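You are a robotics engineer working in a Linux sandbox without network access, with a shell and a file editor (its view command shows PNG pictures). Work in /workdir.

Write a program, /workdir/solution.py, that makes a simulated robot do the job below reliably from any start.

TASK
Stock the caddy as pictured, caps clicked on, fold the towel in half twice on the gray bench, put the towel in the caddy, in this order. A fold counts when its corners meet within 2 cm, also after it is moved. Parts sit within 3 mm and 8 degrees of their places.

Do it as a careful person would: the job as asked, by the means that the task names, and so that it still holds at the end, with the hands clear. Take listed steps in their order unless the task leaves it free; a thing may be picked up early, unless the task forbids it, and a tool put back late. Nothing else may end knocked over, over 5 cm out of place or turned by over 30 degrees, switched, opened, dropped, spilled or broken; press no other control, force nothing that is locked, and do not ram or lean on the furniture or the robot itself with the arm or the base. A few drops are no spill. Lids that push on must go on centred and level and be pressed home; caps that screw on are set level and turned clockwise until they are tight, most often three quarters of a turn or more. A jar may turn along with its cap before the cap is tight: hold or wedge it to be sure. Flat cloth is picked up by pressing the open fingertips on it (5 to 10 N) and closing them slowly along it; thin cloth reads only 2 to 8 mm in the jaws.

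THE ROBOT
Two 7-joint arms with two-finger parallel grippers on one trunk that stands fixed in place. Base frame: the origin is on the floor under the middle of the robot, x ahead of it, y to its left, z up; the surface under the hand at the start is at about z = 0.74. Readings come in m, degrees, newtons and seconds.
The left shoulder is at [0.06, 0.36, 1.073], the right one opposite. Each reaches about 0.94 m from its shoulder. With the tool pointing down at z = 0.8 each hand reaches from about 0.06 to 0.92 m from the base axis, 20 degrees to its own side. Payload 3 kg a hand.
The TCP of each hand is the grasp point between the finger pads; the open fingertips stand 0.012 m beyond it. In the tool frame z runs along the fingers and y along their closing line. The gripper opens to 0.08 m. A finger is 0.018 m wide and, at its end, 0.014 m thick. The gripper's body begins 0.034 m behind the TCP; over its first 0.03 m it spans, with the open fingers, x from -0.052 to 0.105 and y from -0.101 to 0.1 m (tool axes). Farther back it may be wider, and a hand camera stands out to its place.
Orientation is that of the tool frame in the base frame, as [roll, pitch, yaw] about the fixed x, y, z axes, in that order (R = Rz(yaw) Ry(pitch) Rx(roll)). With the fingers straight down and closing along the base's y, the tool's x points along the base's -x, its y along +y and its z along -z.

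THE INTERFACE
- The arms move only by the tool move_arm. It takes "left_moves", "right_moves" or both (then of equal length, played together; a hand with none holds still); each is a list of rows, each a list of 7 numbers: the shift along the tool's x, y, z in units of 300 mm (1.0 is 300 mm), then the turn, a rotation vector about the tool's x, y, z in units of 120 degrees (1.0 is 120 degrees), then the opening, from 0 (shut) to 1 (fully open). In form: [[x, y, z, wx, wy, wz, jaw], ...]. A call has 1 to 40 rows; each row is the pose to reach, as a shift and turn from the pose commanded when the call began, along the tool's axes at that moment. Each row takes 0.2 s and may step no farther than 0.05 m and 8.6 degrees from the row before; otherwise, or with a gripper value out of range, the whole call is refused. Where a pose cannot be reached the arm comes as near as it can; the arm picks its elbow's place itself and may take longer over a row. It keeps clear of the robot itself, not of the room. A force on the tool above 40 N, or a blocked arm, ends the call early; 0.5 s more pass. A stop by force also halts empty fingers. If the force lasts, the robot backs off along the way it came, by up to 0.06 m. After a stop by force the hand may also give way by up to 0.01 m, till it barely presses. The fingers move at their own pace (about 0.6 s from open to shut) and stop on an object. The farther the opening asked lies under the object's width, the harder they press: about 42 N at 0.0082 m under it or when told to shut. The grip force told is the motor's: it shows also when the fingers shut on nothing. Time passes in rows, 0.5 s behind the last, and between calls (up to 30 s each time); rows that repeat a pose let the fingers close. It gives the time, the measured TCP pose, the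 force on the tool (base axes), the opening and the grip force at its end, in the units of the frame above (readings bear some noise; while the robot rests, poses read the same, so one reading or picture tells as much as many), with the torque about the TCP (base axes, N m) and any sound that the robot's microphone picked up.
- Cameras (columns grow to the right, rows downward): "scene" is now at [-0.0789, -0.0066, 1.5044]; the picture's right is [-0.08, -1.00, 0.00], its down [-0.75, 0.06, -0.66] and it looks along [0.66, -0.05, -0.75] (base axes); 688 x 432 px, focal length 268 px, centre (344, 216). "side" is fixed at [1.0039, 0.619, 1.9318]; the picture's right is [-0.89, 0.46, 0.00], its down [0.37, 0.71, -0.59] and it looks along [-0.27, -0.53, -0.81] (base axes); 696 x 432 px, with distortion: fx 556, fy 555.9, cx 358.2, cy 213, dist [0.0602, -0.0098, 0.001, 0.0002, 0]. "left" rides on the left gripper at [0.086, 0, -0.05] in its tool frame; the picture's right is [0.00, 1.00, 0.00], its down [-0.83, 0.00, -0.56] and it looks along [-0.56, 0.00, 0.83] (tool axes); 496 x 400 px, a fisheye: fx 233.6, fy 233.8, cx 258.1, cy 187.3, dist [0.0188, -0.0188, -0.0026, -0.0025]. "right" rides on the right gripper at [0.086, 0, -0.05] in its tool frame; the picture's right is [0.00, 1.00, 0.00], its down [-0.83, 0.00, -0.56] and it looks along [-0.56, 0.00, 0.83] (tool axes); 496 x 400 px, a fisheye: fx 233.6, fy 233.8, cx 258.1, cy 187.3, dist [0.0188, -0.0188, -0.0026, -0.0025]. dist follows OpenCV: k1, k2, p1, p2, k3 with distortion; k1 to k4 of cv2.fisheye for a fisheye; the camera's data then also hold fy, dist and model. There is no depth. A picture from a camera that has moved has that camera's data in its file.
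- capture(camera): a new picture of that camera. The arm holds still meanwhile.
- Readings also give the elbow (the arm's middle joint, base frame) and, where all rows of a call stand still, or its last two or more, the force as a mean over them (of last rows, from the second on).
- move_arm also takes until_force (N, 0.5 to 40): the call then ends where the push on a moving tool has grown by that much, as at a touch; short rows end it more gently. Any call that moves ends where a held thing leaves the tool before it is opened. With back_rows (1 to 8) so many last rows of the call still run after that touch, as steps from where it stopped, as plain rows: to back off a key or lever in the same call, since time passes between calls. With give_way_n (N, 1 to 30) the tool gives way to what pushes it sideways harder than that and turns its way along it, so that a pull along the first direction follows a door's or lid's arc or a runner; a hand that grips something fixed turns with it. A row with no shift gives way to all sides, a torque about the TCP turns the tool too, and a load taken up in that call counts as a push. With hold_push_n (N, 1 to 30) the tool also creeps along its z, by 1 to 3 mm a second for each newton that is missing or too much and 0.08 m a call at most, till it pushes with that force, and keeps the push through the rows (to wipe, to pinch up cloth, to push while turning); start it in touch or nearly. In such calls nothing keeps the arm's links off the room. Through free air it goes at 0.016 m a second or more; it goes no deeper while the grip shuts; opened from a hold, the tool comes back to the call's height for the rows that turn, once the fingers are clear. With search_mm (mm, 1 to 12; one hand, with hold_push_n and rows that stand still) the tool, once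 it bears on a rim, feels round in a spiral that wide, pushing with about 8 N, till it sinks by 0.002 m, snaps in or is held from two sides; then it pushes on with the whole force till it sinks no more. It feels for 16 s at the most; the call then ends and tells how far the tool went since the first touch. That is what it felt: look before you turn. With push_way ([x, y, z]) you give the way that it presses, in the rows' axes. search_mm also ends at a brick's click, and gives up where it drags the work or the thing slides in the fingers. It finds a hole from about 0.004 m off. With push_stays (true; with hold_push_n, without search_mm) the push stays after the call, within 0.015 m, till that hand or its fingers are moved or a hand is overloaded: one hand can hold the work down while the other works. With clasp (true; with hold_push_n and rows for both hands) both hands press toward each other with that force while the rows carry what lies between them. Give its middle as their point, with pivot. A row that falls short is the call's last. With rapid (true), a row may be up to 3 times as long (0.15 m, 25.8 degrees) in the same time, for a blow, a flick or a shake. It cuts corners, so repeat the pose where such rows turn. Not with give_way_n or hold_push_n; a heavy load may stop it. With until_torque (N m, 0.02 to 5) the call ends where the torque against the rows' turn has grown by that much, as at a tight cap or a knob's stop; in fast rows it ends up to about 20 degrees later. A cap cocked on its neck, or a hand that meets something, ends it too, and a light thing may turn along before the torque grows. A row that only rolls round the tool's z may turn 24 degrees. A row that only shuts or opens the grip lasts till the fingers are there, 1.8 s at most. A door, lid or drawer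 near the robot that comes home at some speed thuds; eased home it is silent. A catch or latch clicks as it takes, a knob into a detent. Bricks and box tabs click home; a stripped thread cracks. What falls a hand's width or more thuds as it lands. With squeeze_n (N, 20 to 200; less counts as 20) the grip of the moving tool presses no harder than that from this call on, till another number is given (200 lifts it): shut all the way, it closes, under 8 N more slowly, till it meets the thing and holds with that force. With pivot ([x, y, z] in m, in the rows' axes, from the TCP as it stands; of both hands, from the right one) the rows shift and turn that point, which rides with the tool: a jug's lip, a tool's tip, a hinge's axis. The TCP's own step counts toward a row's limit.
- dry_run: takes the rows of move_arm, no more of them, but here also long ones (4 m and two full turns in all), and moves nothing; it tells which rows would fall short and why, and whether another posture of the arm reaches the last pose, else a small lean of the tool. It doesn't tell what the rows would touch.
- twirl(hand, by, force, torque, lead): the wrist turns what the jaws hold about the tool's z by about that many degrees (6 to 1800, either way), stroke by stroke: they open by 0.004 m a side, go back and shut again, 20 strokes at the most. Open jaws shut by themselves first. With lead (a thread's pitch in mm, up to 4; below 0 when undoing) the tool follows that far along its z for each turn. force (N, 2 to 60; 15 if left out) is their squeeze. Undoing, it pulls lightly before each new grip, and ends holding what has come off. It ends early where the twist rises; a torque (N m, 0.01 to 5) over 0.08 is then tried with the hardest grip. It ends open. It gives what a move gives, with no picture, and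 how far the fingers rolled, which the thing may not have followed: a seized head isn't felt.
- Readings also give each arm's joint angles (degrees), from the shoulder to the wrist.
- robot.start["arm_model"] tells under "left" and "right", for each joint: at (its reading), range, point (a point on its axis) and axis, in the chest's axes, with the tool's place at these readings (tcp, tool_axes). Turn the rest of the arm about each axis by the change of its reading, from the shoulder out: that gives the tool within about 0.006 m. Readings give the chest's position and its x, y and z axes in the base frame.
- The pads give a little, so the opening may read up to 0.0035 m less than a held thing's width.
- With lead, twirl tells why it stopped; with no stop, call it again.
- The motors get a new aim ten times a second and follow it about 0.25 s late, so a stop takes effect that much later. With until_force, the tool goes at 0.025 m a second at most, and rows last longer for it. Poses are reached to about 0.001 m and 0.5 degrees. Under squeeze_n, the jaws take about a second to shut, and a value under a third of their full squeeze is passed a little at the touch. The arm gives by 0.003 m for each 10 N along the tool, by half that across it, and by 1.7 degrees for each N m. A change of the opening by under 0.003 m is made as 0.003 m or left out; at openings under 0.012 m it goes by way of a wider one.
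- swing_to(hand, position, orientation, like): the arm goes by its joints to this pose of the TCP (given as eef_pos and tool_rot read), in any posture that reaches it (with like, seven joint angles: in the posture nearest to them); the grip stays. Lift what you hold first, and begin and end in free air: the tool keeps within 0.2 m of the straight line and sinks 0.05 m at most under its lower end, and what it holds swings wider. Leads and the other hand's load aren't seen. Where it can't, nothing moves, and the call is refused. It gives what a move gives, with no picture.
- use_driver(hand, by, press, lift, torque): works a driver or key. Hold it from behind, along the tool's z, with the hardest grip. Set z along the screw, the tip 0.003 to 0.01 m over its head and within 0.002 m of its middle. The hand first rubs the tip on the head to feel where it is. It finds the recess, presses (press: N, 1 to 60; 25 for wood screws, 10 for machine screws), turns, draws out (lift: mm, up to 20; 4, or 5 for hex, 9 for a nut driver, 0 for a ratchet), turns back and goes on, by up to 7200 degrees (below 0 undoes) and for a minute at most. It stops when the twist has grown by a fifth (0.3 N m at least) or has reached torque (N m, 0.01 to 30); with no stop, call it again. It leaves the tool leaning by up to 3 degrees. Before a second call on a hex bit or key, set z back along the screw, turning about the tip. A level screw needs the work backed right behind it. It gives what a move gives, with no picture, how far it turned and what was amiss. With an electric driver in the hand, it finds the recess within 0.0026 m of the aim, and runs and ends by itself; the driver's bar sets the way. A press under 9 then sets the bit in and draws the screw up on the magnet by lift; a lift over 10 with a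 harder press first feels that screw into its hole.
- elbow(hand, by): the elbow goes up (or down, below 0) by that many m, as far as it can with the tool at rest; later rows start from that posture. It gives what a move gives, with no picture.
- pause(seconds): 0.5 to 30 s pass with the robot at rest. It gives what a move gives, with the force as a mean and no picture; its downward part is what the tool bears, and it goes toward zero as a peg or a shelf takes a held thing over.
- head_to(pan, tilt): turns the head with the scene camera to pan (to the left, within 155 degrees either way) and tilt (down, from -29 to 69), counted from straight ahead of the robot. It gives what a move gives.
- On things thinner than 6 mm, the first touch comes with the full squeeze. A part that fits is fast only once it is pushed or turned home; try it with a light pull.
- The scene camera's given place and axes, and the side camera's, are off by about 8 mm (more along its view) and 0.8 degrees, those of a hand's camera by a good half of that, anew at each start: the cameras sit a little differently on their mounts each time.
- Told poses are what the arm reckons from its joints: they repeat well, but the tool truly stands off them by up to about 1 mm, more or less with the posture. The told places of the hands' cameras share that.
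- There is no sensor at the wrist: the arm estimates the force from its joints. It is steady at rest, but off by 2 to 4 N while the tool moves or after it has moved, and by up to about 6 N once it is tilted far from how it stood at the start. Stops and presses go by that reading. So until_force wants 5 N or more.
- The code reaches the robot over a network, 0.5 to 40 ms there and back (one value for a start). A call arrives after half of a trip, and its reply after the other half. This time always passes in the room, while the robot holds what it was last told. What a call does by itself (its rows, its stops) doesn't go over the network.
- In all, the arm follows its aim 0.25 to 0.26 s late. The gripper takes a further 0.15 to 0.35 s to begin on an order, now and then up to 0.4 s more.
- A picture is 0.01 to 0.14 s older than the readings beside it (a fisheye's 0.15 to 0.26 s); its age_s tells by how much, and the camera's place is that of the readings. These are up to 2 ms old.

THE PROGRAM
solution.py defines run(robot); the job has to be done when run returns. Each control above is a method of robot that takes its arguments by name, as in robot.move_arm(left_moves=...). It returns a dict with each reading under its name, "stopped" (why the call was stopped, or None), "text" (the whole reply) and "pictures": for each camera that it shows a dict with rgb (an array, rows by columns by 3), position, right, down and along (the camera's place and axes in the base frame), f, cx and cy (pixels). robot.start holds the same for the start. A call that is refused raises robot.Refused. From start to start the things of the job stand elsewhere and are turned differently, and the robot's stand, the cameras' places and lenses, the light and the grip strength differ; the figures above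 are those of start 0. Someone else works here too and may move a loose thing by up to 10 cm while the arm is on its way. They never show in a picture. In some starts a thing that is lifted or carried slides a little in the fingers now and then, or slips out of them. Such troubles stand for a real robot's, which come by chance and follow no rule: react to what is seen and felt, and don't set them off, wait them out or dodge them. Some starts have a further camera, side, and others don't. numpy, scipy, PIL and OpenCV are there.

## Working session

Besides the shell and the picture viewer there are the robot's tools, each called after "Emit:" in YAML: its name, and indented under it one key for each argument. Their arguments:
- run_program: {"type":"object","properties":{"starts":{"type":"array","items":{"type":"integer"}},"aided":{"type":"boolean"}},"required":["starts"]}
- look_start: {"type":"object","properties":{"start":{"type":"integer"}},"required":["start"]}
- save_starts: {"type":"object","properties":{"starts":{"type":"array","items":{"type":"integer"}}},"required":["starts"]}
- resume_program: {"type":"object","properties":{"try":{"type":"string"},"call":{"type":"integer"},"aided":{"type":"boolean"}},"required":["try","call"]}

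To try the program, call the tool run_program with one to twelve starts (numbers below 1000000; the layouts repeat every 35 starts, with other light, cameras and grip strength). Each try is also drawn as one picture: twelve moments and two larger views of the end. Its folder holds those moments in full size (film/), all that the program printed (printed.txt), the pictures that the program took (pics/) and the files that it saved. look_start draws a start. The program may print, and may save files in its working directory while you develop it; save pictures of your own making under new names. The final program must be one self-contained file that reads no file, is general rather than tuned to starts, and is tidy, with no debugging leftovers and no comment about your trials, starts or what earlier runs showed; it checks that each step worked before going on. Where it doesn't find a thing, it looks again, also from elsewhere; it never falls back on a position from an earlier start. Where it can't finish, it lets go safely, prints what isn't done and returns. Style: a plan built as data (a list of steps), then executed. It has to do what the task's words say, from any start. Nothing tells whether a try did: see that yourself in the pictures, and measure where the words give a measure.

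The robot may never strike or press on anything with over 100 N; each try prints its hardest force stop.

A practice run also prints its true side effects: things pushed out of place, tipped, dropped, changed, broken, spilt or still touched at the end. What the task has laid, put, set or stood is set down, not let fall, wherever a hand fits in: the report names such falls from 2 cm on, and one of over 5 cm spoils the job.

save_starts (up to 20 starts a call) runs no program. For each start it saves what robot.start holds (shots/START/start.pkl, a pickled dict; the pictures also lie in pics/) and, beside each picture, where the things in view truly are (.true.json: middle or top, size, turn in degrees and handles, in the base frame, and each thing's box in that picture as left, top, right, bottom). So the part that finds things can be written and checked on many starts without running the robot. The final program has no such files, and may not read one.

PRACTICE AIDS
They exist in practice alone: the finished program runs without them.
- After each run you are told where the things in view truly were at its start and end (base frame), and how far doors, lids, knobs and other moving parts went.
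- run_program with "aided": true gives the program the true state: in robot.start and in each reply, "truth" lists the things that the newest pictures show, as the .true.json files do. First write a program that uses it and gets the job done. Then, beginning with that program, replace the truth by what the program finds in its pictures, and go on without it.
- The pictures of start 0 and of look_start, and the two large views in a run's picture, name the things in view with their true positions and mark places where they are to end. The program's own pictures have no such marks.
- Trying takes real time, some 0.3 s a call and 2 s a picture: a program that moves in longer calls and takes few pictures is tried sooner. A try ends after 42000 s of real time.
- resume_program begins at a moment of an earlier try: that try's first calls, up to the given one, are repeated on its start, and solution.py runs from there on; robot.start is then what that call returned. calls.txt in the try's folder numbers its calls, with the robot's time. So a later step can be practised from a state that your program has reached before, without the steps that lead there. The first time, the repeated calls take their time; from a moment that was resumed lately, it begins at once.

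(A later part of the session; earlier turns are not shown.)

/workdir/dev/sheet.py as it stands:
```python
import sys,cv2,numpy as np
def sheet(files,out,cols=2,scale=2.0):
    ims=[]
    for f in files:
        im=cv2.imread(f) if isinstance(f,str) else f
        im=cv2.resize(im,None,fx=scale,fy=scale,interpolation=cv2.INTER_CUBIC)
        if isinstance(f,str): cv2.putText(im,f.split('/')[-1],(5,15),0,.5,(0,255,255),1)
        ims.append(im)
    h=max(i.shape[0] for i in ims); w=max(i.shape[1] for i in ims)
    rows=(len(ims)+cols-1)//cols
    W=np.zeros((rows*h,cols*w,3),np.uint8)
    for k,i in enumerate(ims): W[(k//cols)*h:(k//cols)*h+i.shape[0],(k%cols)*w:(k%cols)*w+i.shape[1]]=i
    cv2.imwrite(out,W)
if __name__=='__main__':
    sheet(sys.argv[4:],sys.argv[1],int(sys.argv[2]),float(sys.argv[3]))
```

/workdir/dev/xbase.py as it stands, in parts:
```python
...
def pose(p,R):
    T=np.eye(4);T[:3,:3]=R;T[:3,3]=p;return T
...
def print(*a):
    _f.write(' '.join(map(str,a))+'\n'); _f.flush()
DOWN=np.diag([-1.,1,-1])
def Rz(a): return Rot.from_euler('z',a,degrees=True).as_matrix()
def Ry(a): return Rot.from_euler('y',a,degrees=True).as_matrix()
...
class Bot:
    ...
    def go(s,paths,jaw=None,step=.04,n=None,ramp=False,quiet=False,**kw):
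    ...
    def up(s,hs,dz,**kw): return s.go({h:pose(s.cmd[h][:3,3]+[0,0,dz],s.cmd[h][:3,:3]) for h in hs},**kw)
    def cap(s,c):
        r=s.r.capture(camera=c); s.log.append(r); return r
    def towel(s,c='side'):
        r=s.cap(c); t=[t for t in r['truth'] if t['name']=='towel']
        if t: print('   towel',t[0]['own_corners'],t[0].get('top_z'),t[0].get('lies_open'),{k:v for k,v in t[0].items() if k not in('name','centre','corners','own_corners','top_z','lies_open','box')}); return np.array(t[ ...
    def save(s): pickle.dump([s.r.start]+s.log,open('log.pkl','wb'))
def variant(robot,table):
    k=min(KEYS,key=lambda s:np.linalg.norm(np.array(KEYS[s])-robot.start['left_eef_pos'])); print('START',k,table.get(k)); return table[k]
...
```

View /workdir/dev/a.png

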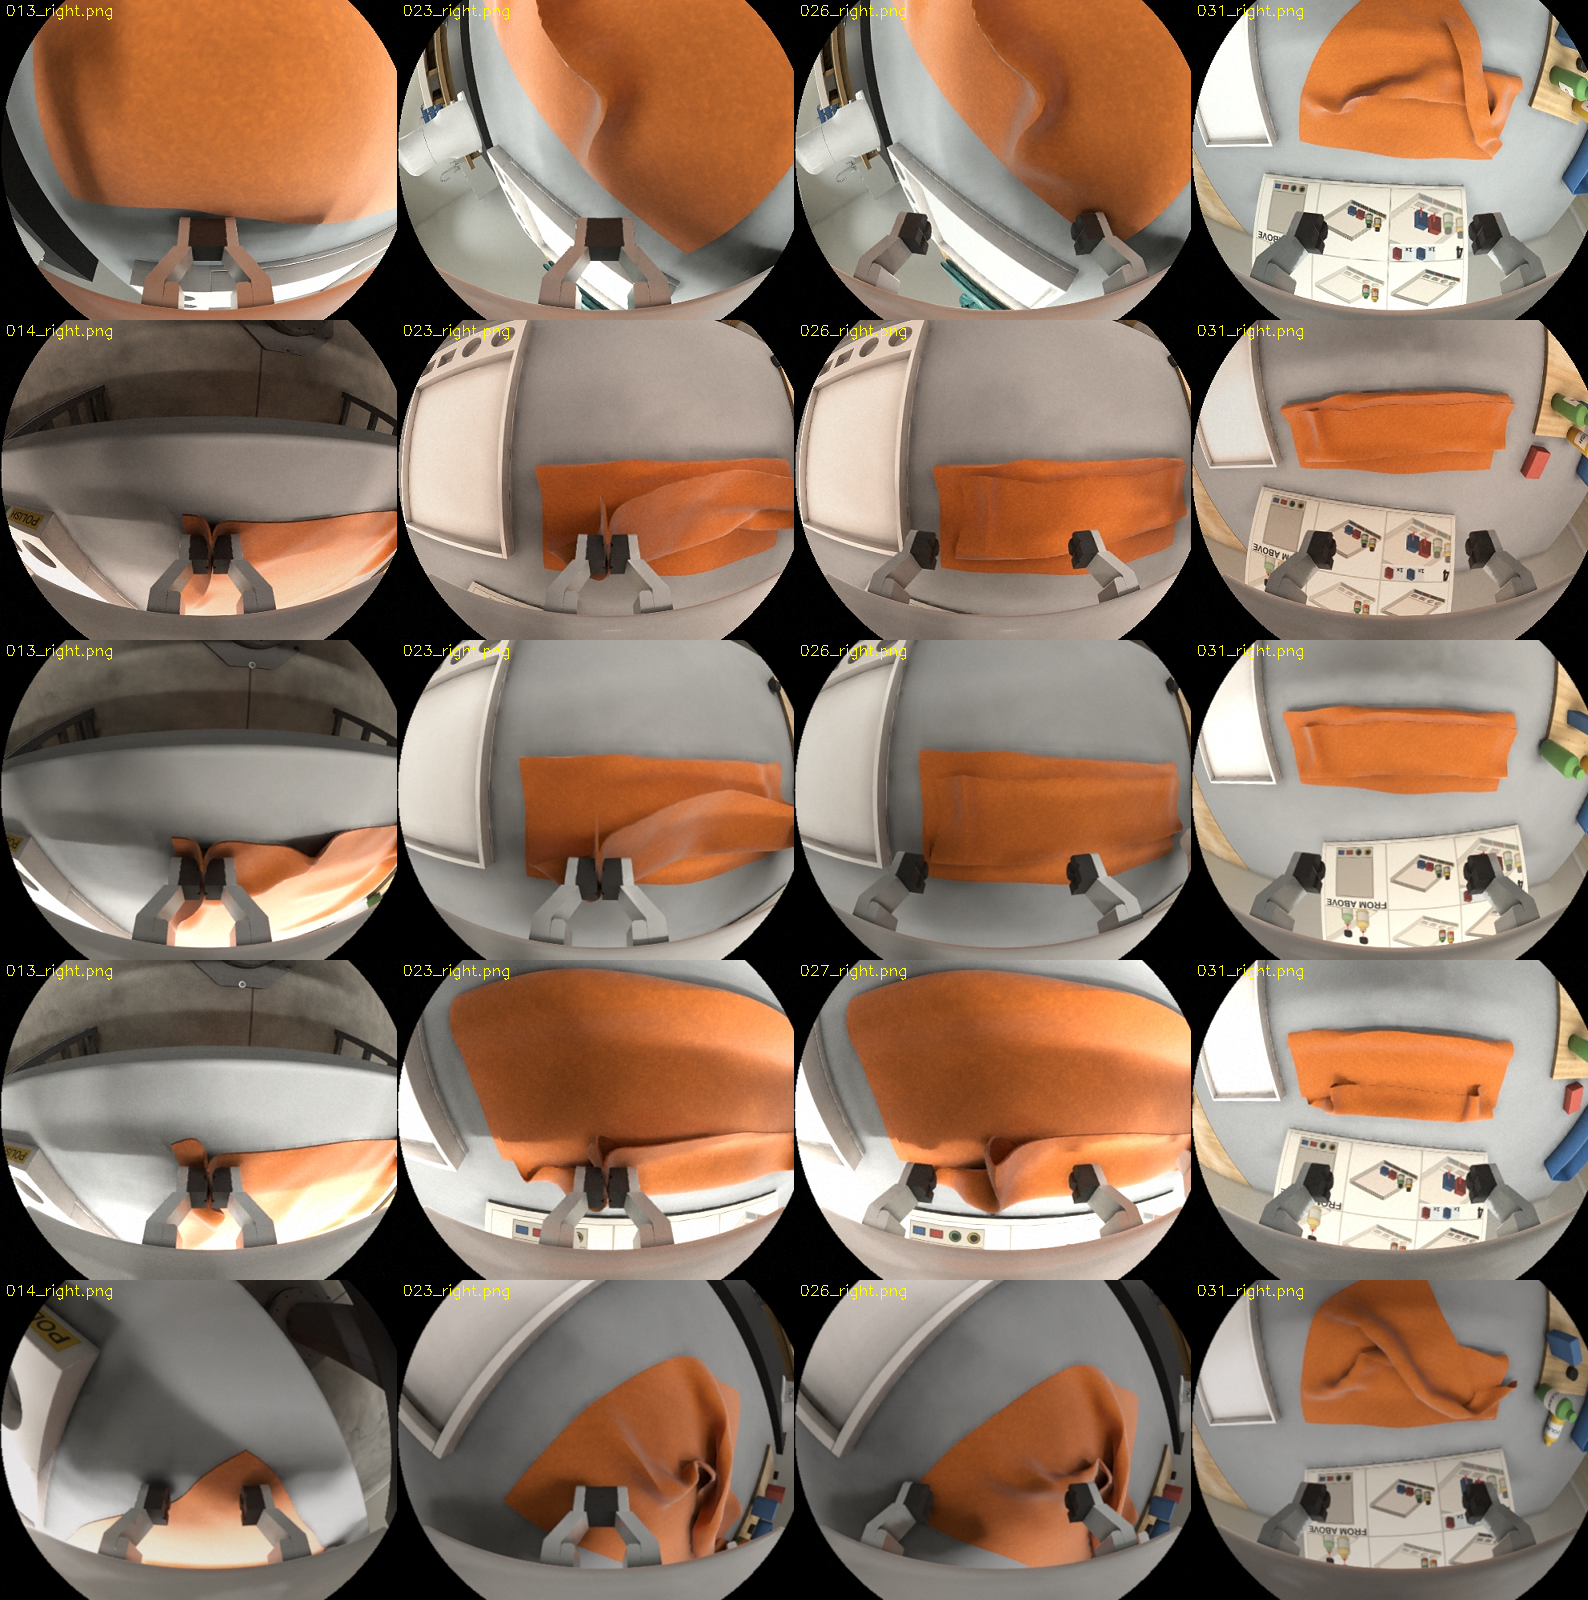

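```bash
cd /workdir; cat >> dev/xbase.py <<'E'
def touch(b,h,z=.745):
    T=b.cmd[h].copy(); T[2,3]=z
    r=b.go({h:T},step=.002,until_force=5,quiet=True); print('  touch',h,r[h+'_eef_pos'][2],r[h+'_force'][2],str(r['stopped'])[25:75])
def gaps(C): 
    d=lambda i,j:np.round((C[i]-C[j])[:2]*1000).astype(int).tolist()
    print('   GAPS 0-3',d(0,3),'1-2',d(1,2),'0-1',d(0,1),'3-2',d(3,2))
def lay(b,H,way,hang,end_z,tilt,n=10,over=.02):
    way=np.array(way,float); S={h:b.cmd[h].copy() for h in H}; ax=np.cross([0,0,1],way)
    path={h:[] for h in H}
    for t in np.linspace(0,1,n+1)[1:]:
        for h in H:
            p=S[h][:3,3]+way*t*(hang+over); p[2]=S[h][2,3]+(end_z-S[h][2,3])*t
            path[h].append(pose(p,Rot.from_rotvec(ax*tilt*t,degrees=True).as_matrix()@S[h][:3,:3]))
    b.go(path,step=.02,quiet=True)
E
cat dev/xbase.py > solution.py; cat >> solution.py <<'E'
def run(robot):
    b=Bot(robot); H=('left','right')
    w,F,iy,tilt,zend=variant(robot,{21:(.08,6,.05,25,.78),17:(.06,None,.07,0,.77)})
    C=b.towel('scene'); sg={'left':1,'right':-1}
    M={'left':(C[0]+C[3])/2,'right':(C[1]+C[2])/2}
    P={h:M[h]+[0,-sg[h]*iy,0] for h in H}
    R={h:Rz(-90*sg[h])@DOWN for h in H}
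    b.go({h:[pose([*P[h][:2],.92],R[h]),pose([*P[h][:2],.76],R[h])] for h in H},jaw=w/.08,quiet=True)
    for h in H: touch(b,h)
    if F: b.go({h:b.cmd[h] for h in H},n=14,jaw=0,ramp=True,hold_push_n=F)
    else:
        b.up(H,-.0015); b.go({h:b.cmd[h] for h in H},n=14,jaw=0,ramp=True)
    b.towel(); b.cap('scene')
    b.go({h:pose([*P[h][:2],.93],R[h]) for h in H},step=.02); gaps(b.towel()); b.cap('scene')
    b.go({h:pose([P[h][0]+.06,P[h][1],.92],R[h]) for h in H},step=.02,quiet=True)
    lay(b,H,[-1,0,0],.15,zend,tilt); gaps(b.towel()); b.cap('scene')
    b.go({h:pose(b.cmd[h][:3,3]+[-.02,0,0],b.cmd[h][:3,:3]) for h in H},n=6,jaw=1,ramp=True,quiet=True)
    b.go({h:pose(b.cmd[h][:3,3]+[-.02,0,.08],R[h]) for h in H},step=.02,quiet=True); C=b.towel(); gaps(C)
    c=C.mean(0)+[-.085,0,0]
    b.go({'left':pose([.45,.3,1.0],DOWN),'right':pose([c[0]+.08,c[1],.93],DOWN)},quiet=True); b.cap('right')
    h='right'; H=[h]
    b.go({h:pose([*c[:2],.775],DOWN)},quiet=True); touch(b,h)
    b.go({h:b.cmd[h]},n=14,jaw=0,ramp=True,hold_push_n=7); b.cap('right')
    b.go({h:pose([*c[:2],.93],DOWN)},step=.02); gaps(b.towel()); b.cap('scene')
    b.go({h:pose([c[0],c[1]+.06,.92],DOWN)},step=.02,quiet=True)
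    lay(b,H,[0,-1,0],.15,zend+.005,tilt); gaps(b.towel()); b.cap('scene')
    b.go({h:pose(b.cmd[h][:3,3]+[0,-.02,0],b.cmd[h][:3,:3])},n=6,jaw=1,ramp=True,quiet=True)
    b.go({h:pose(b.cmd[h][:3,3]+[0,-.02,.08],DOWN)},step=.02,quiet=True); gaps(b.towel())
    b.go({h:pose([c[0]+.08,c[1],.90],DOWN)},quiet=True); b.cap('right')
    b.save()
E
cat > dev/xshow.py <<'E'
import sys,glob,cv2,re
sys.path.insert(0,'/workdir/dev')
from sheet import sheet
runs=sorted(glob.glob('/workdir/runs/*'))[-int(sys.argv[1]):]
ims=[]
for R in runs:
    for l in open(R+'/log.txt'):
        l=re.sub(r'go (left|right) .*-> \[[^\]]*, ([0-9.]+)\] .*F (\[.*\]) w',r'\1 z\2 \3 w',l.rstrip())
        if len(sys.argv)>3 and l.startswith('   towel'): continue
        print(l[:150])
    for f in sorted(glob.glob(R+'/pics/*.png')):
        n=f.split('/')[-1]
        if n.startswith('000') or 'side' in n: continue
        im=cv2.imread(f)
        if 'scene' in n: im=cv2.resize(im[60:300,200:498],(496,400),interpolation=cv2.INTER_CUBIC)
        cv2.putText(im,R.split('start')[-1]+' '+n[:3],(5,15),0,.5,(0,255,255),1)
        ims.append(im)
sheet(ims,'/workdir/dev/a.png',int(sys.argv[2]),4.0/int(sys.argv[2])*.9)
E
```

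```text
(no output)
```

Emit:
run_program:
  starts: [21,17]
  aided: true

```text
start 21: the program ran to its end; ended at 68 s after 35 calls; force stops 0; side effects: none; picture: runs/008_start21/film.png
truly, at the start (base frame, m): polish bottle middle [0.456, 0.285, 0.795], turned -171.0 degrees; cleaner bottle middle [0.526, 0.227, 0.795], turned -155.0 degrees; red buffing block middle [0.635, 0.286, 0.752], turned 112.0 degrees; blue buffing block middle [0.41, 0.26, 0.782], turned 111.0 degrees; black bottle cap middle [0.555, 0.343, 0.76], turned 122.0 degrees; black bottle cap middle [0.38, 0.314, 0.76], turned 120.0 degrees; towel middle [0.517, -0.071, 0.741], its own corners [[0.343, 0.109, 0.741], [0.342, -0.233, 0.741], [0.683, -0.243, 0.741], [0.684, 0.1, 0.741]], 100% lying open; gray bench top [0.697, -0.07, 0.74], turned 90.0 degrees; caddy top [0.531, -0.4, 0.746], turned -90.0 degrees; care goods board middle [0.472, 0.258, 0.746], turned -81.0 degrees; caddy middle [0.502, -0.4, 0.752], turned -90.0 degrees; towel tub middle [0.767, 0.415, 0.77], turned -107.0 degrees; care kit leaflet middle [0.855, -0.105, 0.873], turned -97.0 degrees
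truly, at the end (base frame, m): polish bottle middle [0.456, 0.285, 0.795], turned -171.0 degrees; cleaner bottle middle [0.526, 0.227, 0.795], turned -155.0 degrees; red buffing block middle [0.635, 0.286, 0.752], turned 112.0 degrees; blue buffing block middle [0.41, 0.26, 0.782], turned 111.0 degrees; black bottle cap middle [0.555, 0.343, 0.76], turned 122.0 degrees; black bottle cap middle [0.38, 0.314, 0.76], turned 120.0 degrees; towel middle [0.443, -0.113, 0.754], its own corners [[0.501, -0.015, 0.741], [0.502, -0.059, 0.741], [0.493, -0.049, 0.742], [0.501, -0.023, 0.745]], 23% lying open; gray bench top [0.697, -0.07, 0.74], turned 90.0 degrees; caddy top [0.531, -0.4, 0.746], turned -90.0 degrees; care goods board middle [0.472, 0.258, 0.746], turned -81.0 degrees; care kit leaflet middle [0.855, -0.105, 0.873], turned -97.0 degrees; caddy middle [0.502, -0.4, 0.752], turned -90.0 degrees; towel tub middle [0.767, 0.415, 0.77], turned -107.0 degrees

start 17: the program ran to its end; ended at 51 s after 36 calls; force stops 0; side effects: none; picture: runs/008_start17/film.png
truly, at the start (base frame, m): polish bottle middle [0.59, 0.251, 0.795], turned 155.0 degrees; cleaner bottle middle [0.58, 0.124, 0.795], turned 169.0 degrees; red buffing block middle [0.431, 0.175, 0.782], turned -173.0 degrees; blue buffing block middle [0.512, 0.173, 0.782], turned -78.0 degrees; black bottle cap middle [0.389, 0.261, 0.76], turned 54.0 degrees; black bottle cap middle [0.39, 0.1, 0.753], turned -4.0 degrees; towel middle [0.517, -0.12, 0.741], its own corners [[0.343, 0.059, 0.741], [0.342, -0.283, 0.741], [0.683, -0.293, 0.741], [0.684, 0.051, 0.741]], 100% lying open; gray bench top [0.697, -0.12, 0.74], turned 90.0 degrees; caddy top [0.531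, -0.45, 0.746], turned -90.0 degrees; caddy middle [0.502, -0.45, 0.752], turned -90.0 degrees; care goods board middle [0.477, 0.2, 0.746], turned -90.0 degrees; towel tub middle [0.646, 0.414, 0.77], turned -90.0 degrees; care kit leaflet middle [0.879, -0.061, 0.873], turned -81.0 degrees
truly, at the end (base frame, m): polish bottle middle [0.59, 0.251, 0.795], turned 155.0 degrees; cleaner bottle middle [0.58, 0.124, 0.795], turned 169.0 degrees; red buffing block middle [0.431, 0.175, 0.782], turned -173.0 degrees; blue buffing block middle [0.512, 0.173, 0.782], turned -78.0 degrees; black bottle cap middle [0.389, 0.261, 0.76], turned 54.0 degrees; black bottle cap middle [0.39, 0.1, 0.753], turned -4.0 degrees; towel middle [0.456, -0.173, 0.746], its own corners [[0.515, -0.056, 0.741], [0.521, -0.104, 0.743], [0.52, -0.082, 0.741], [0.538, -0.119, 0.741]], 31% lying open; gray bench top [0.697, -0.12, 0.74], turned 90.0 degrees; caddy top [0.531, -0.45, 0.746], turned -90.0 degrees; care goods board middle [0.477, 0.2, 0.746], turned -90.0 degrees; towel tub middle [0.646, 0.414, 0.77], turned -90.0 degrees; care kit leaflet middle [0.879, -0.061, 0.873], turned -81.0 degrees; caddy middle [0.502, -0.45, 0.752], turned -90.0 degrees
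```

```bash
cd /workdir; python3 dev/xshow.py 2 5
```

```text
START 17 (0.06, None, 0.07, 0, 0.77)
   towel [[0.343, 0.059, 0.741], [0.342, -0.283, 0.741], [0.683, -0.293, 0.741], [0.684, 0.051, 0.741]] 0.742 1.0 {}
  touch left 0.7538 2.8 nd): the force on the tool changed by as much as w
  touch right 0.7538 3.0 and): the force on the tool changed by as much as
left z0.7538 [0.0, 0.7, 2.6] w 0.06 0.1 None t 8.2
right z0.7536 [2.8, -2.3, 6.5] w 0.06 0.4 None t 8.2
left z0.7537 [-0.1, -2.0, 2.6] w 0.0021 40.6 None t 14.4
right z0.7537 [1.1, 0.3, 4.9] w 0.0022 41.1 None t 14.4
   towel [[0.372, 0.057, 0.741], [0.374, -0.282, 0.741], [0.643, -0.306, 0.741], [0.679, 0.036, 0.741]] 0.778 0.87 {}
left z0.9298 [-0.3, -2.4, -0.3] w 0.0021 40.8 None t 17.0
right z0.93 [0.5, 0.3, -0.6] w 0.0022 41.0 None t 17.0
   towel [[0.498, 0.055, 0.777], [0.495, -0.245, 0.765], [0.513, -0.305, 0.784], [0.521, 0.031, 0.747]] 0.934 0.11 {}
   GAPS 0-3 [-23, 24] 1-2 [-18, 60] 0-1 [3, 300] 3-2 [8, 336]
   towel [[0.526, 0.058, 0.741], [0.537, -0.231, 0.741], [0.528, -0.308, 0.741], [0.571, 0.029, 0.741]] 0.775 0.51 {}
   GAPS 0-3 [-45, 29] 1-2 [9, 77] 0-1 [-11, 289] 3-2 [43, 337]
   towel [[0.524, 0.057, 0.741], [0.536, -0.233, 0.741], [0.527, -0.309, 0.741], [0.569, 0.028, 0.741]] 0.761 0.55 {}
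   GAPS 0-3 [-45, 29] 1-2 [9, 76] 0-1 [-12, 290] 3-2 [42, 337]
  touch right 0.7548 1.9 hand): the force on the tool changed by as much as
right z0.7544 [1.1, -0.6, 7.1] w 0.003 40.8 None t 37.9
right z0.929 [1.2, -0.3, 0.1] w 0.003 40.9 None t 40.2
   towel [[0.523, -0.094, 0.744], [0.517, -0.131, 0.784], [0.519, -0.13, 0.753], [0.526, -0.124, 0.786]] 0.947 0.11 {}
   GAPS 0-3 [-3, 30] 1-2 [-2, -1] 0-1 [6, 37] 3-2 [7, 6]
   towel [[0.515, -0.056, 0.741], [0.521, -0.104, 0.743], [0.52, -0.083, 0.741], [0.538, -0.119, 0.741]] 0.792 0.29 {}
   GAPS 0-3 [-23, 63] 1-2 [1, -21] 0-1 [-6, 48] 3-2 [18, -36]
   towel [[0.515, -0.056, 0.741], [0.521, -0.104, 0.743], [0.52, -0.082, 0.741], [0.538, -0.119, 0.741]] 0.771 0.31 {}
   GAPS 0-3 [-23, 63] 1-2 [1, -22] 0-1 [-6, 48] 3-2 [18, -37]
START 21 (0.08, 6, 0.05, 25, 0.78)
   towel [[0.343, 0.109, 0.741], [0.342, -0.233, 0.741], [0.683, -0.243, 0.741], [0.684, 0.1, 0.741]] 0.742 1.0 {}
  touch left 0.7539 2.1 nd): the force on the tool changed by as much as w
  touch right 0.7538 1.1 and): the force on the tool changed by as much as
left z0.7538 [0.8, 0.6, 6.0] w 0.0029 27.5 None t 26.2
right z0.7536 [2.6, 0.4, 4.3] w 0.0029 27.0 None t 26.2
   towel [[0.379, 0.108, 0.741], [0.381, -0.235, 0.741], [0.646, -0.242, 0.741], [0.644, 0.102, 0.741]] 0.759 0.82 {}
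left z0.929 [1.9, 0.7, 0.9] w 0.0029 26.5 None t 28.6
right z0.9279 [-0.6, 0.1, -0.9] w 0.0029 27.2 None t 28.6
   towel [[0.481, 0.106, 0.782], [0.502, -0.234, 0.781], [0.537, -0.236, 0.78], [0.499, 0.091, 0.781]] 0.932 0.1 {}
   GAPS 0-3 [-18, 15] 1-2 [-35, 2] 0-1 [-21, 340] 3-2 [-38, 327]
   towel [[0.52, 0.114, 0.741], [0.534, -0.229, 0.741], [0.539, -0.238, 0.742], [0.532, 0.104, 0.742]] 0.791 0.46 {}
   GAPS 0-3 [-12, 10] 1-2 [-5, 9] 0-1 [-14, 343] 3-2 [-7, 342]
   towel [[0.52, 0.113, 0.741], [0.532, -0.23, 0.741], [0.537, -0.239, 0.742], [0.532, 0.103, 0.741]] 0.768 0.54 {}
   GAPS 0-3 [-12, 10] 1-2 [-5, 9] 0-1 [-12, 343] 3-2 [-5, 342]
  touch right 0.7545 0.6 hand): the force on the tool changed by as much as
right z0.7545 [-1.2, 2.5, 7.9] w 0.0097 24.7 None t 54.5
right z0.9276 [1.0, 1.0, -3.0] w 0.009 23.1 None t 56.9
   towel [[0.502, -0.045, 0.758], [0.505, -0.072, 0.741], [0.498, -0.07, 0.767], [0.498, -0.042, 0.769]] 0.941 0.12 {}
   GAPS 0-3 [4, -3] 1-2 [7, -2] 0-1 [-3, 27] 3-2 [0, 28]
   towel [[0.501, -0.016, 0.742], [0.502, -0.059, 0.741], [0.493, -0.049, 0.743], [0.501, -0.023, 0.746]] 0.794 0.22 {}
   GAPS 0-3 [0, 7] 1-2 [9, -10] 0-1 [-1, 43] 3-2 [8, 26]
   towel [[0.501, -0.015, 0.741], [0.502, -0.059, 0.741], [0.493, -0.049, 0.742], [0.501, -0.023, 0.745]] 0.787 0.23 {}
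   GAPS 0-3 [0, 8] 1-2 [9, -10] 0-1 [-1, 44] 3-2 [8, 26]
```

View /workdir/dev/a.png

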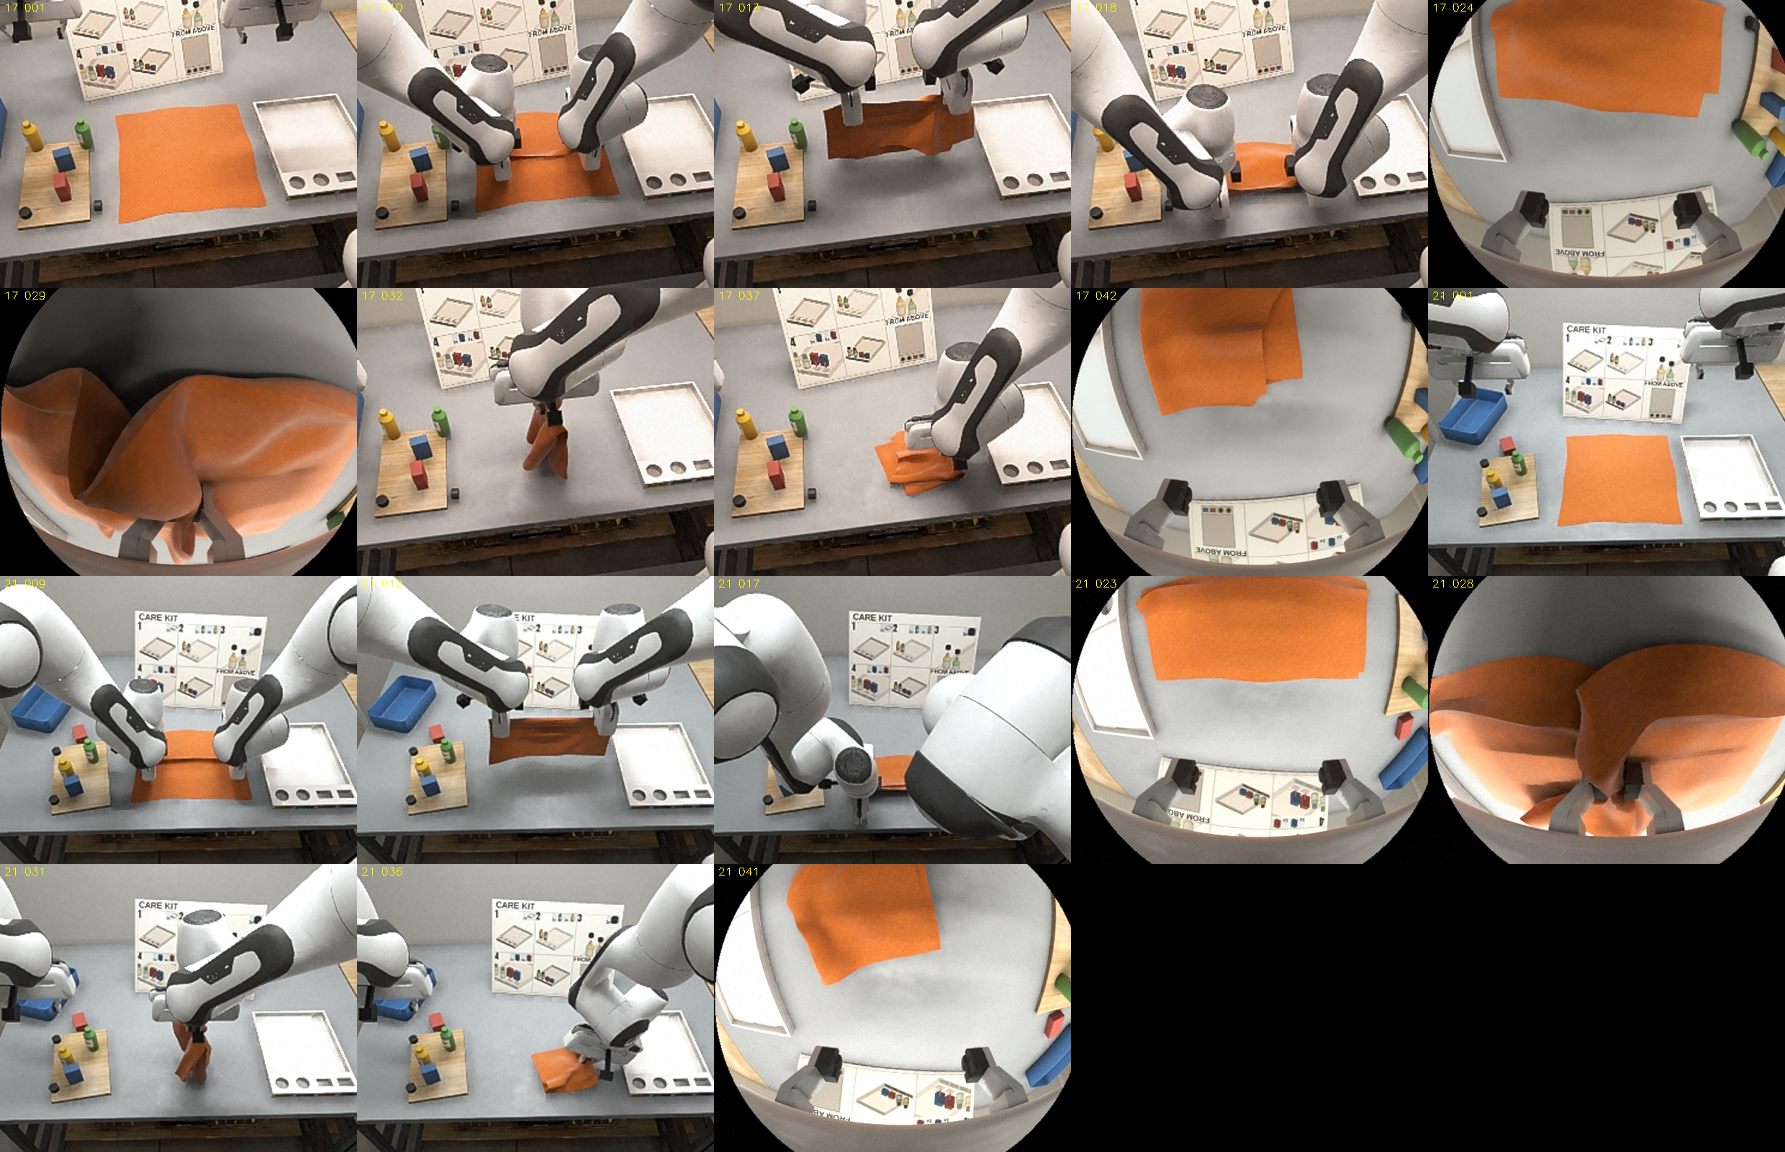

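```bash
cd /workdir; sed -n 17,26p runs/008_start21/calls.txt | tr '\n' ';'; cat dev/xbase.py > solution.py; cat >> solution.py <<'E'
def run(robot):
    b=Bot(robot); H=('left','right')
    C=b.towel('scene'); c=C.mean(0)
    P={'left':c+[-.03,0,0],'right':c+[-.135,0,0]}
    R={'left':Ry(18)@Rz(179.9)@DOWN,'right':Ry(-18)@DOWN}
    b.go({'right':pose([*P['right'][:2],.80],R['right'])},jaw=1)
    b.go({'left':[pose([.55,.25,.95],Rz(90)@DOWN),pose([.58,.2,.92],Rz(179)@DOWN)]},jaw=1)
    print(b.last['left_joint angles'],b.last['right_joint angles'])
    b.go({'left':pose([*P['left'][:2],.80],R['left'])})
    print(b.last['left_joint angles'],b.last['right_joint angles'])
    b.go({h:pose([*P[h][:2],.775],R[h]) for h in H}); b.cap('scene')
    for h in H: touch(b,h)
    b.go({h:b.cmd[h] for h in H},n=14,jaw=0,ramp=True,hold_push_n=6); gaps(b.towel()); b.cap('scene')
    b.go({h:pose([*P[h][:2],.93],R[h]) for h in H},step=.02); gaps(b.towel()); b.cap('scene')
    b.go({h:pose([P[h][0],P[h][1]-.06,.92],R[h]) for h in H},step=.02,quiet=True)
    lay(b,H,[0,1,0],.15,.785,20); gaps(b.towel()); b.cap('scene')
    b.go({h:pose(b.cmd[h][:3,3]+[0,.02,0],b.cmd[h][:3,:3]) for h in H},n=6,jaw=1,ramp=True,quiet=True)
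    b.go({h:pose(b.cmd[h][:3,3]+[0,.02,.1],R[h]) for h in H},step=.02,quiet=True); gaps(b.towel())
    b.go({'left':pose([.58,.25,.98],Rz(170)@DOWN)},quiet=True)
    b.go({'right':pose([c[0]+.0,c[1],.92],DOWN)},quiet=True); b.cap('right')
    b.save()
E
```

```text
17 38.1 s capture;18 41.0 s move_arm;19 41.1 s capture;20 42.6 s move_arm;21 45.6 s move_arm;22 54.5 s move_arm;23 54.5 s capture;24 56.9 s move_arm;25 56.9 s capture;26 56.9 s capture;
```

Emit:
resume_program:
  try: "008_start21"
  call: 19
  aided: true

```text
start 21: the program ran to its end; ended at 75 s after 24 calls; force stops 0; side effects: none; picture: runs/009_start21/film.png
truly, at the start (base frame, m): polish bottle middle [0.456, 0.285, 0.795], turned -171.0 degrees; cleaner bottle middle [0.526, 0.227, 0.795], turned -155.0 degrees; red buffing block middle [0.635, 0.286, 0.752], turned 112.0 degrees; blue buffing block middle [0.41, 0.26, 0.782], turned 111.0 degrees; black bottle cap middle [0.555, 0.343, 0.76], turned 122.0 degrees; black bottle cap middle [0.38, 0.314, 0.76], turned 120.0 degrees; towel middle [0.517, -0.071, 0.741], its own corners [[0.343, 0.109, 0.741], [0.342, -0.233, 0.741], [0.683, -0.243, 0.741], [0.684, 0.1, 0.741]], 100% lying open; gray bench top [0.697, -0.07, 0.74], turned 90.0 degrees; caddy top [0.531, -0.4, 0.746], turned -90.0 degrees; care goods board middle [0.472, 0.258, 0.746], turned -81.0 degrees; caddy middle [0.502, -0.4, 0.752], turned -90.0 degrees; towel tub middle [0.767, 0.415, 0.77], turned -107.0 degrees; care kit leaflet middle [0.855, -0.105, 0.873], turned -97.0 degrees
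truly, at the end (base frame, m): polish bottle middle [0.456, 0.285, 0.795], turned -171.0 degrees; cleaner bottle middle [0.526, 0.227, 0.795], turned -155.0 degrees; red buffing block middle [0.635, 0.286, 0.752], turned 112.0 degrees; blue buffing block middle [0.41, 0.26, 0.782], turned 111.0 degrees; black bottle cap middle [0.555, 0.343, 0.76], turned 122.0 degrees; black bottle cap middle [0.38, 0.314, 0.76], turned 120.0 degrees; towel middle [0.434, 0.024, 0.747], its own corners [[0.487, 0.178, 0.741], [0.479, -0.128, 0.741], [0.479, -0.139, 0.742], [0.5, 0.174, 0.741]], 44% lying open; gray bench top [0.697, -0.07, 0.74], turned 90.0 degrees; caddy top [0.531, -0.4, 0.746], turned -90.0 degrees; care goods board middle [0.472, 0.258, 0.746], turned -81.0 degrees; towel tub middle [0.767, 0.415, 0.77], turned -107.0 degrees; care kit leaflet middle [0.855, -0.105, 0.873], turned -97.0 degrees; caddy middle [0.502, -0.4, 0.752], turned -90.0 degrees
```

```bash
cd /workdir; python3 dev/xshow.py 1 3
```

```text
   towel [[0.52, 0.113, 0.741], [0.532, -0.23, 0.741], [0.537, -0.239, 0.742], [0.532, 0.103, 0.741]] 0.768 0.54 {}
right z0.8004 [1.2, 0.9, -1.0] w 0.0799 0.0 None t 42.8
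left z0.9289 [-0.4, 0.8, -0.7] w 0.0796 0.1 None t 49.5
    ['left hand out of reach, approached as far as the arm can: row 21 (row 21: joint 7 at its end (1 is at the shoulder); short by 0.006 m and 8.0 de
[-86.1, -76.3, 87.0, 124.1, 76.4, 84.7, 118.7] [85.4, 23.0, -36.9, 153.5, 3.6, -3.8, 48.1]
left z0.9286 [0.7, 1.0, 1.0] w 0.0796 0.0 None t 50.2
    ['left hand out of reach, approached as far as the arm can: row 1 (row 1: the arm would meet the other arm; short by 0.038 m and 4.0 degrees)']
[-86.1, -77.7, 86.5, 124.0, 77.3, 86.0, 118.6] [85.4, 23.0, -36.9, 153.5, 3.6, -3.8, 48.1]
left z0.9286 [0.8, 3.0, 1.0] w 0.0796 0.0 None t 51.4
right z0.7977 [0.1, -0.1, -0.3] w 0.0799 0.0 None t 51.4
    ['left hand out of reach, approached as far as the arm can: row 1 (row 1: the arm would meet the other arm; short by 0.036 m and 4.0 degrees)']
  touch left 0.9085 1.4 and): the force on the tool changed by as much as
  touch right 0.7565 -0.3 hand): the force on the tool changed by as much as
left z0.8905 [2.4, 1.2, 2.0] w 0.0 20.4 None t 64.0
right z0.7566 [0.5, 0.1, 0.5] w 0.004 26.8 None t 64.0
   towel [[0.483, 0.106, 0.741], [0.506, -0.221, 0.741], [0.509, -0.232, 0.742], [0.495, 0.099, 0.742]] 0.774 0.46 {}
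   GAPS 0-3 [-12, 7] 1-2 [-3, 11] 0-1 [-23, 327] 3-2 [-14, 331]
left z0.8903 [0.7, 2.1, 0.0] w 0.0 21.0 None t 64.8
right z0.7641 [1.2, 0.7, -2.0] w 0.004 27.0 None t 64.8
    ['left hand out of reach, approached as far as the arm can: row 1 (row 1: the arm would meet the other arm; short by 0.017 m and 2.0 degrees)']
   towel [[0.479, 0.106, 0.741], [0.509, -0.221, 0.741], [0.512, -0.232, 0.742], [0.492, 0.099, 0.742]] 0.776 0.47 {}
   GAPS 0-3 [-13, 7] 1-2 [-3, 11] 0-1 [-30, 327] 3-2 [-20, 331]
    ['left hand out of reach, approached as far as the arm can: row 1 (row 1: joint 7 at its end (1 is at the shoulder); short by 0.019 m and 2.0 degr
    ['right hand out of reach, approached as far as the arm can: row 7 (row 7: the arm would meet the other arm; short by 0.005 m and 1.0 degrees)']
   towel [[0.487, 0.178, 0.741], [0.479, -0.127, 0.741], [0.48, -0.138, 0.742], [0.5, 0.174, 0.741]] 0.792 0.43 {}
   GAPS 0-3 [-13, 4] 1-2 [-1, 11] 0-1 [8, 305] 3-2 [20, 312]
    ['left hand out of reach, approached as far as the arm can: row 4 (row 4: the arm would meet the other arm; short by 0.01 m and 4.0 degrees)', 'ri
   towel [[0.487, 0.178, 0.741], [0.479, -0.128, 0.741], [0.479, -0.139, 0.742], [0.5, 0.174, 0.741]] 0.792 0.44 {}
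   GAPS 0-3 [-13, 4] 1-2 [0, 11] 0-1 [8, 306] 3-2 [21, 313]
    ['left hand out of reach, approached as far as the arm can: row 2 (row 2: the arm would meet the other arm; short by 0.024 m and 2.0 degrees)']
```

View /workdir/dev/a.png

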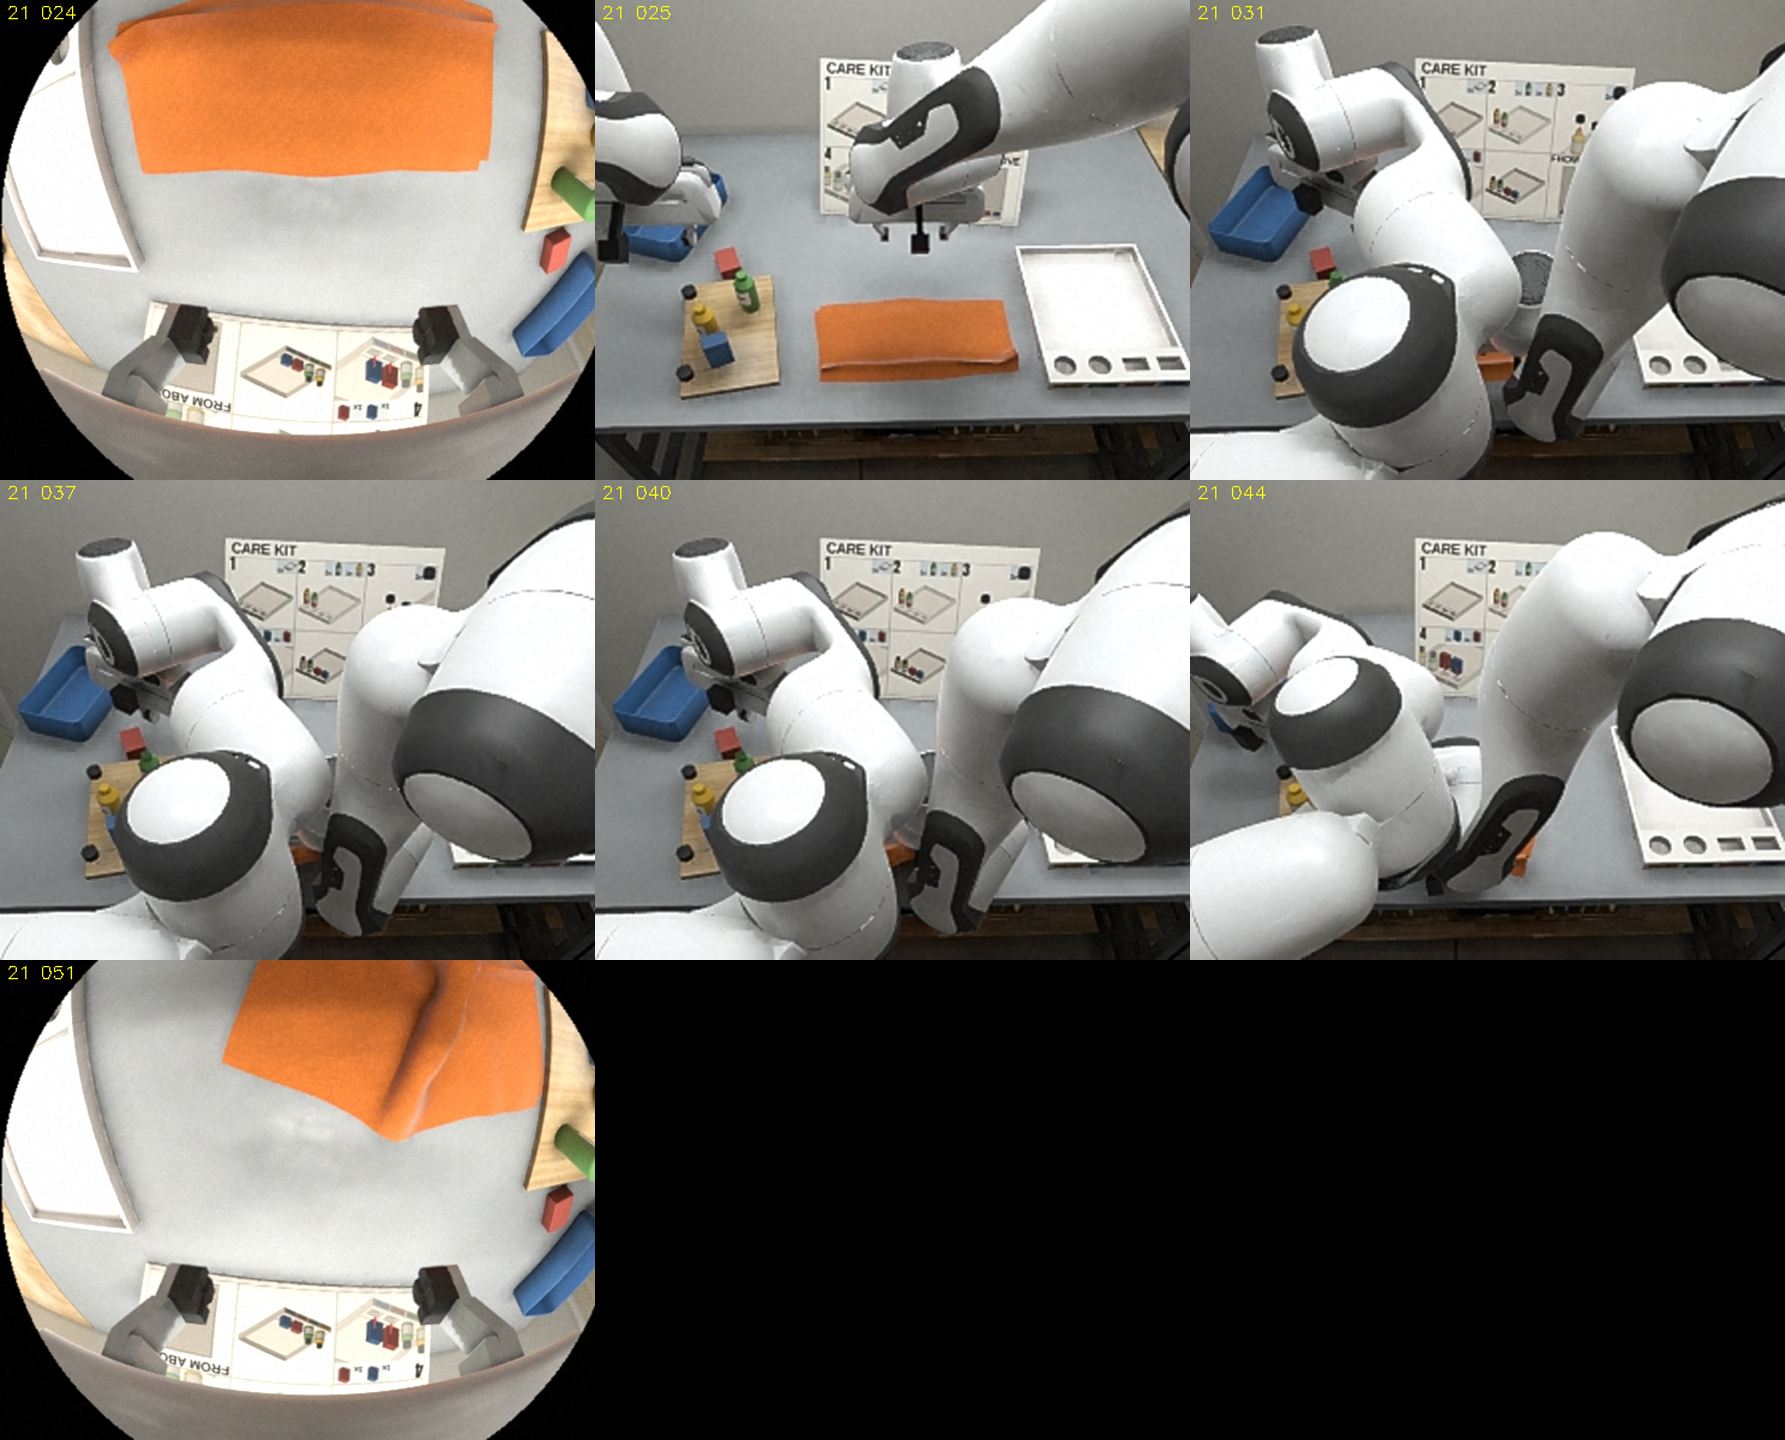

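```bash
cd /workdir; cat >> dev/xbase.py <<'E'
def lay(b,H,way,travel,end_z,tilt,n=12,flat=.04):
    way=np.array(way,float); S={h:b.cmd[h].copy() for h in H}; ax=np.cross([0,0,1],way)
    path={h:[] for h in H}
    for t in np.linspace(0,1,n+1)[1:]:
        u=min(1,t*travel/(travel-flat))
        for h in H:
            p=S[h][:3,3]+way*t*travel; p[2]=S[h][2,3]+(end_z-S[h][2,3])*u
            path[h].append(pose(p,Rot.from_rotvec(ax*tilt*u,degrees=True).as_matrix()@S[h][:3,:3]))
    b.go(path,step=.025,quiet=True)
def letgo(b,H,way,Rs,fw=.03):
    way=np.array(way,float)
    b.go({h:pose(b.cmd[h][:3,3]+way*fw,b.cmd[h][:3,:3]) for h in H},n=6,jaw=1,ramp=True,quiet=True)
    b.go({h:pose(b.cmd[h][:3,3]+way*.01+[0,0,.08],Rs[h]) for h in H},step=.02,quiet=True)
def fold1(b,w=.08,F=6,iy=.05,tilt=15,zend=.775,travel=.24,bias=.004,fw=.03,xs=.11):
    H=('left','right')
    C=b.towel('side'); sg={'left':1,'right':-1}
    M={'left':(C[0]+C[3])/2,'right':(C[1]+C[2])/2}
    P={h:M[h]+[bias,-sg[h]*iy,0] for h in H}
    R={h:Rz(-90*sg[h])@DOWN for h in H}
    b.go({h:[pose([*P[h][:2],.92],R[h]),pose([*P[h][:2],.76],R[h])] for h in H},jaw=w/.08,quiet=True)
    for h in H: touch(b,h)
    b.go({h:b.cmd[h] for h in H},n=14,jaw=0,ramp=True,hold_push_n=F)
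    b.towel()
    b.go({h:pose([*P[h][:2],.92],R[h]) for h in H},step=.02,quiet=True)
    b.go({h:pose([P[h][0]+xs,P[h][1],.91],R[h]) for h in H},step=.02,quiet=True)
    lay(b,H,[-1,0,0],travel,zend,tilt); gaps(b.towel())
    letgo(b,H,[-1,0,0],R,fw); C=b.towel(); gaps(C)
    c=C.mean(0)+[-.085,0,0]
    b.go({'left':pose([.45,.3,1.0],DOWN),'right':pose([c[0]+.03,c[1],.93],DOWN)},quiet=True); b.cap('right'); b.cap('scene')
    return c
def fold2(b,c,dx=0,F=7,tilt=15,zend=.78,travel=.24,fw=.03):
    h='right'; H=[h]; c=c+[dx,0,0]
    b.go({h:pose([*c[:2],.77],DOWN)},quiet=True); touch(b,h)
    b.go({h:b.cmd[h]},n=14,jaw=0,ramp=True,hold_push_n=F); b.towel(); b.cap('scene')
    b.go({h:pose([*c[:2],.92],DOWN)},step=.02,quiet=True); gaps(b.towel()); b.cap('scene')
    b.go({h:pose([c[0],c[1]+.13,.91],DOWN)},step=.02,quiet=True)
    lay(b,H,[0,-1,0],travel,zend,tilt); gaps(b.towel())
    letgo(b,H,[0,-1,0],{h:DOWN},fw); gaps(b.towel())
    b.go({h:pose([c[0]+.03,c[1],.90],DOWN)},quiet=True); b.cap('right')
E
sed -i "s/; print('  touch',h.*$//" dev/xbase.py
cat dev/xbase.py > solution.py; cat >> solution.py <<'E'
def run(robot):
    b=Bot(robot)
    k1,k2=variant(robot,{21:({},{}),20:(dict(tilt=0,zend=.768),dict(tilt=0,zend=.772,F=10))})
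    c=fold1(b,**k1); fold2(b,c,**k2)
    b.save()
E
```

```text
(no output)
```

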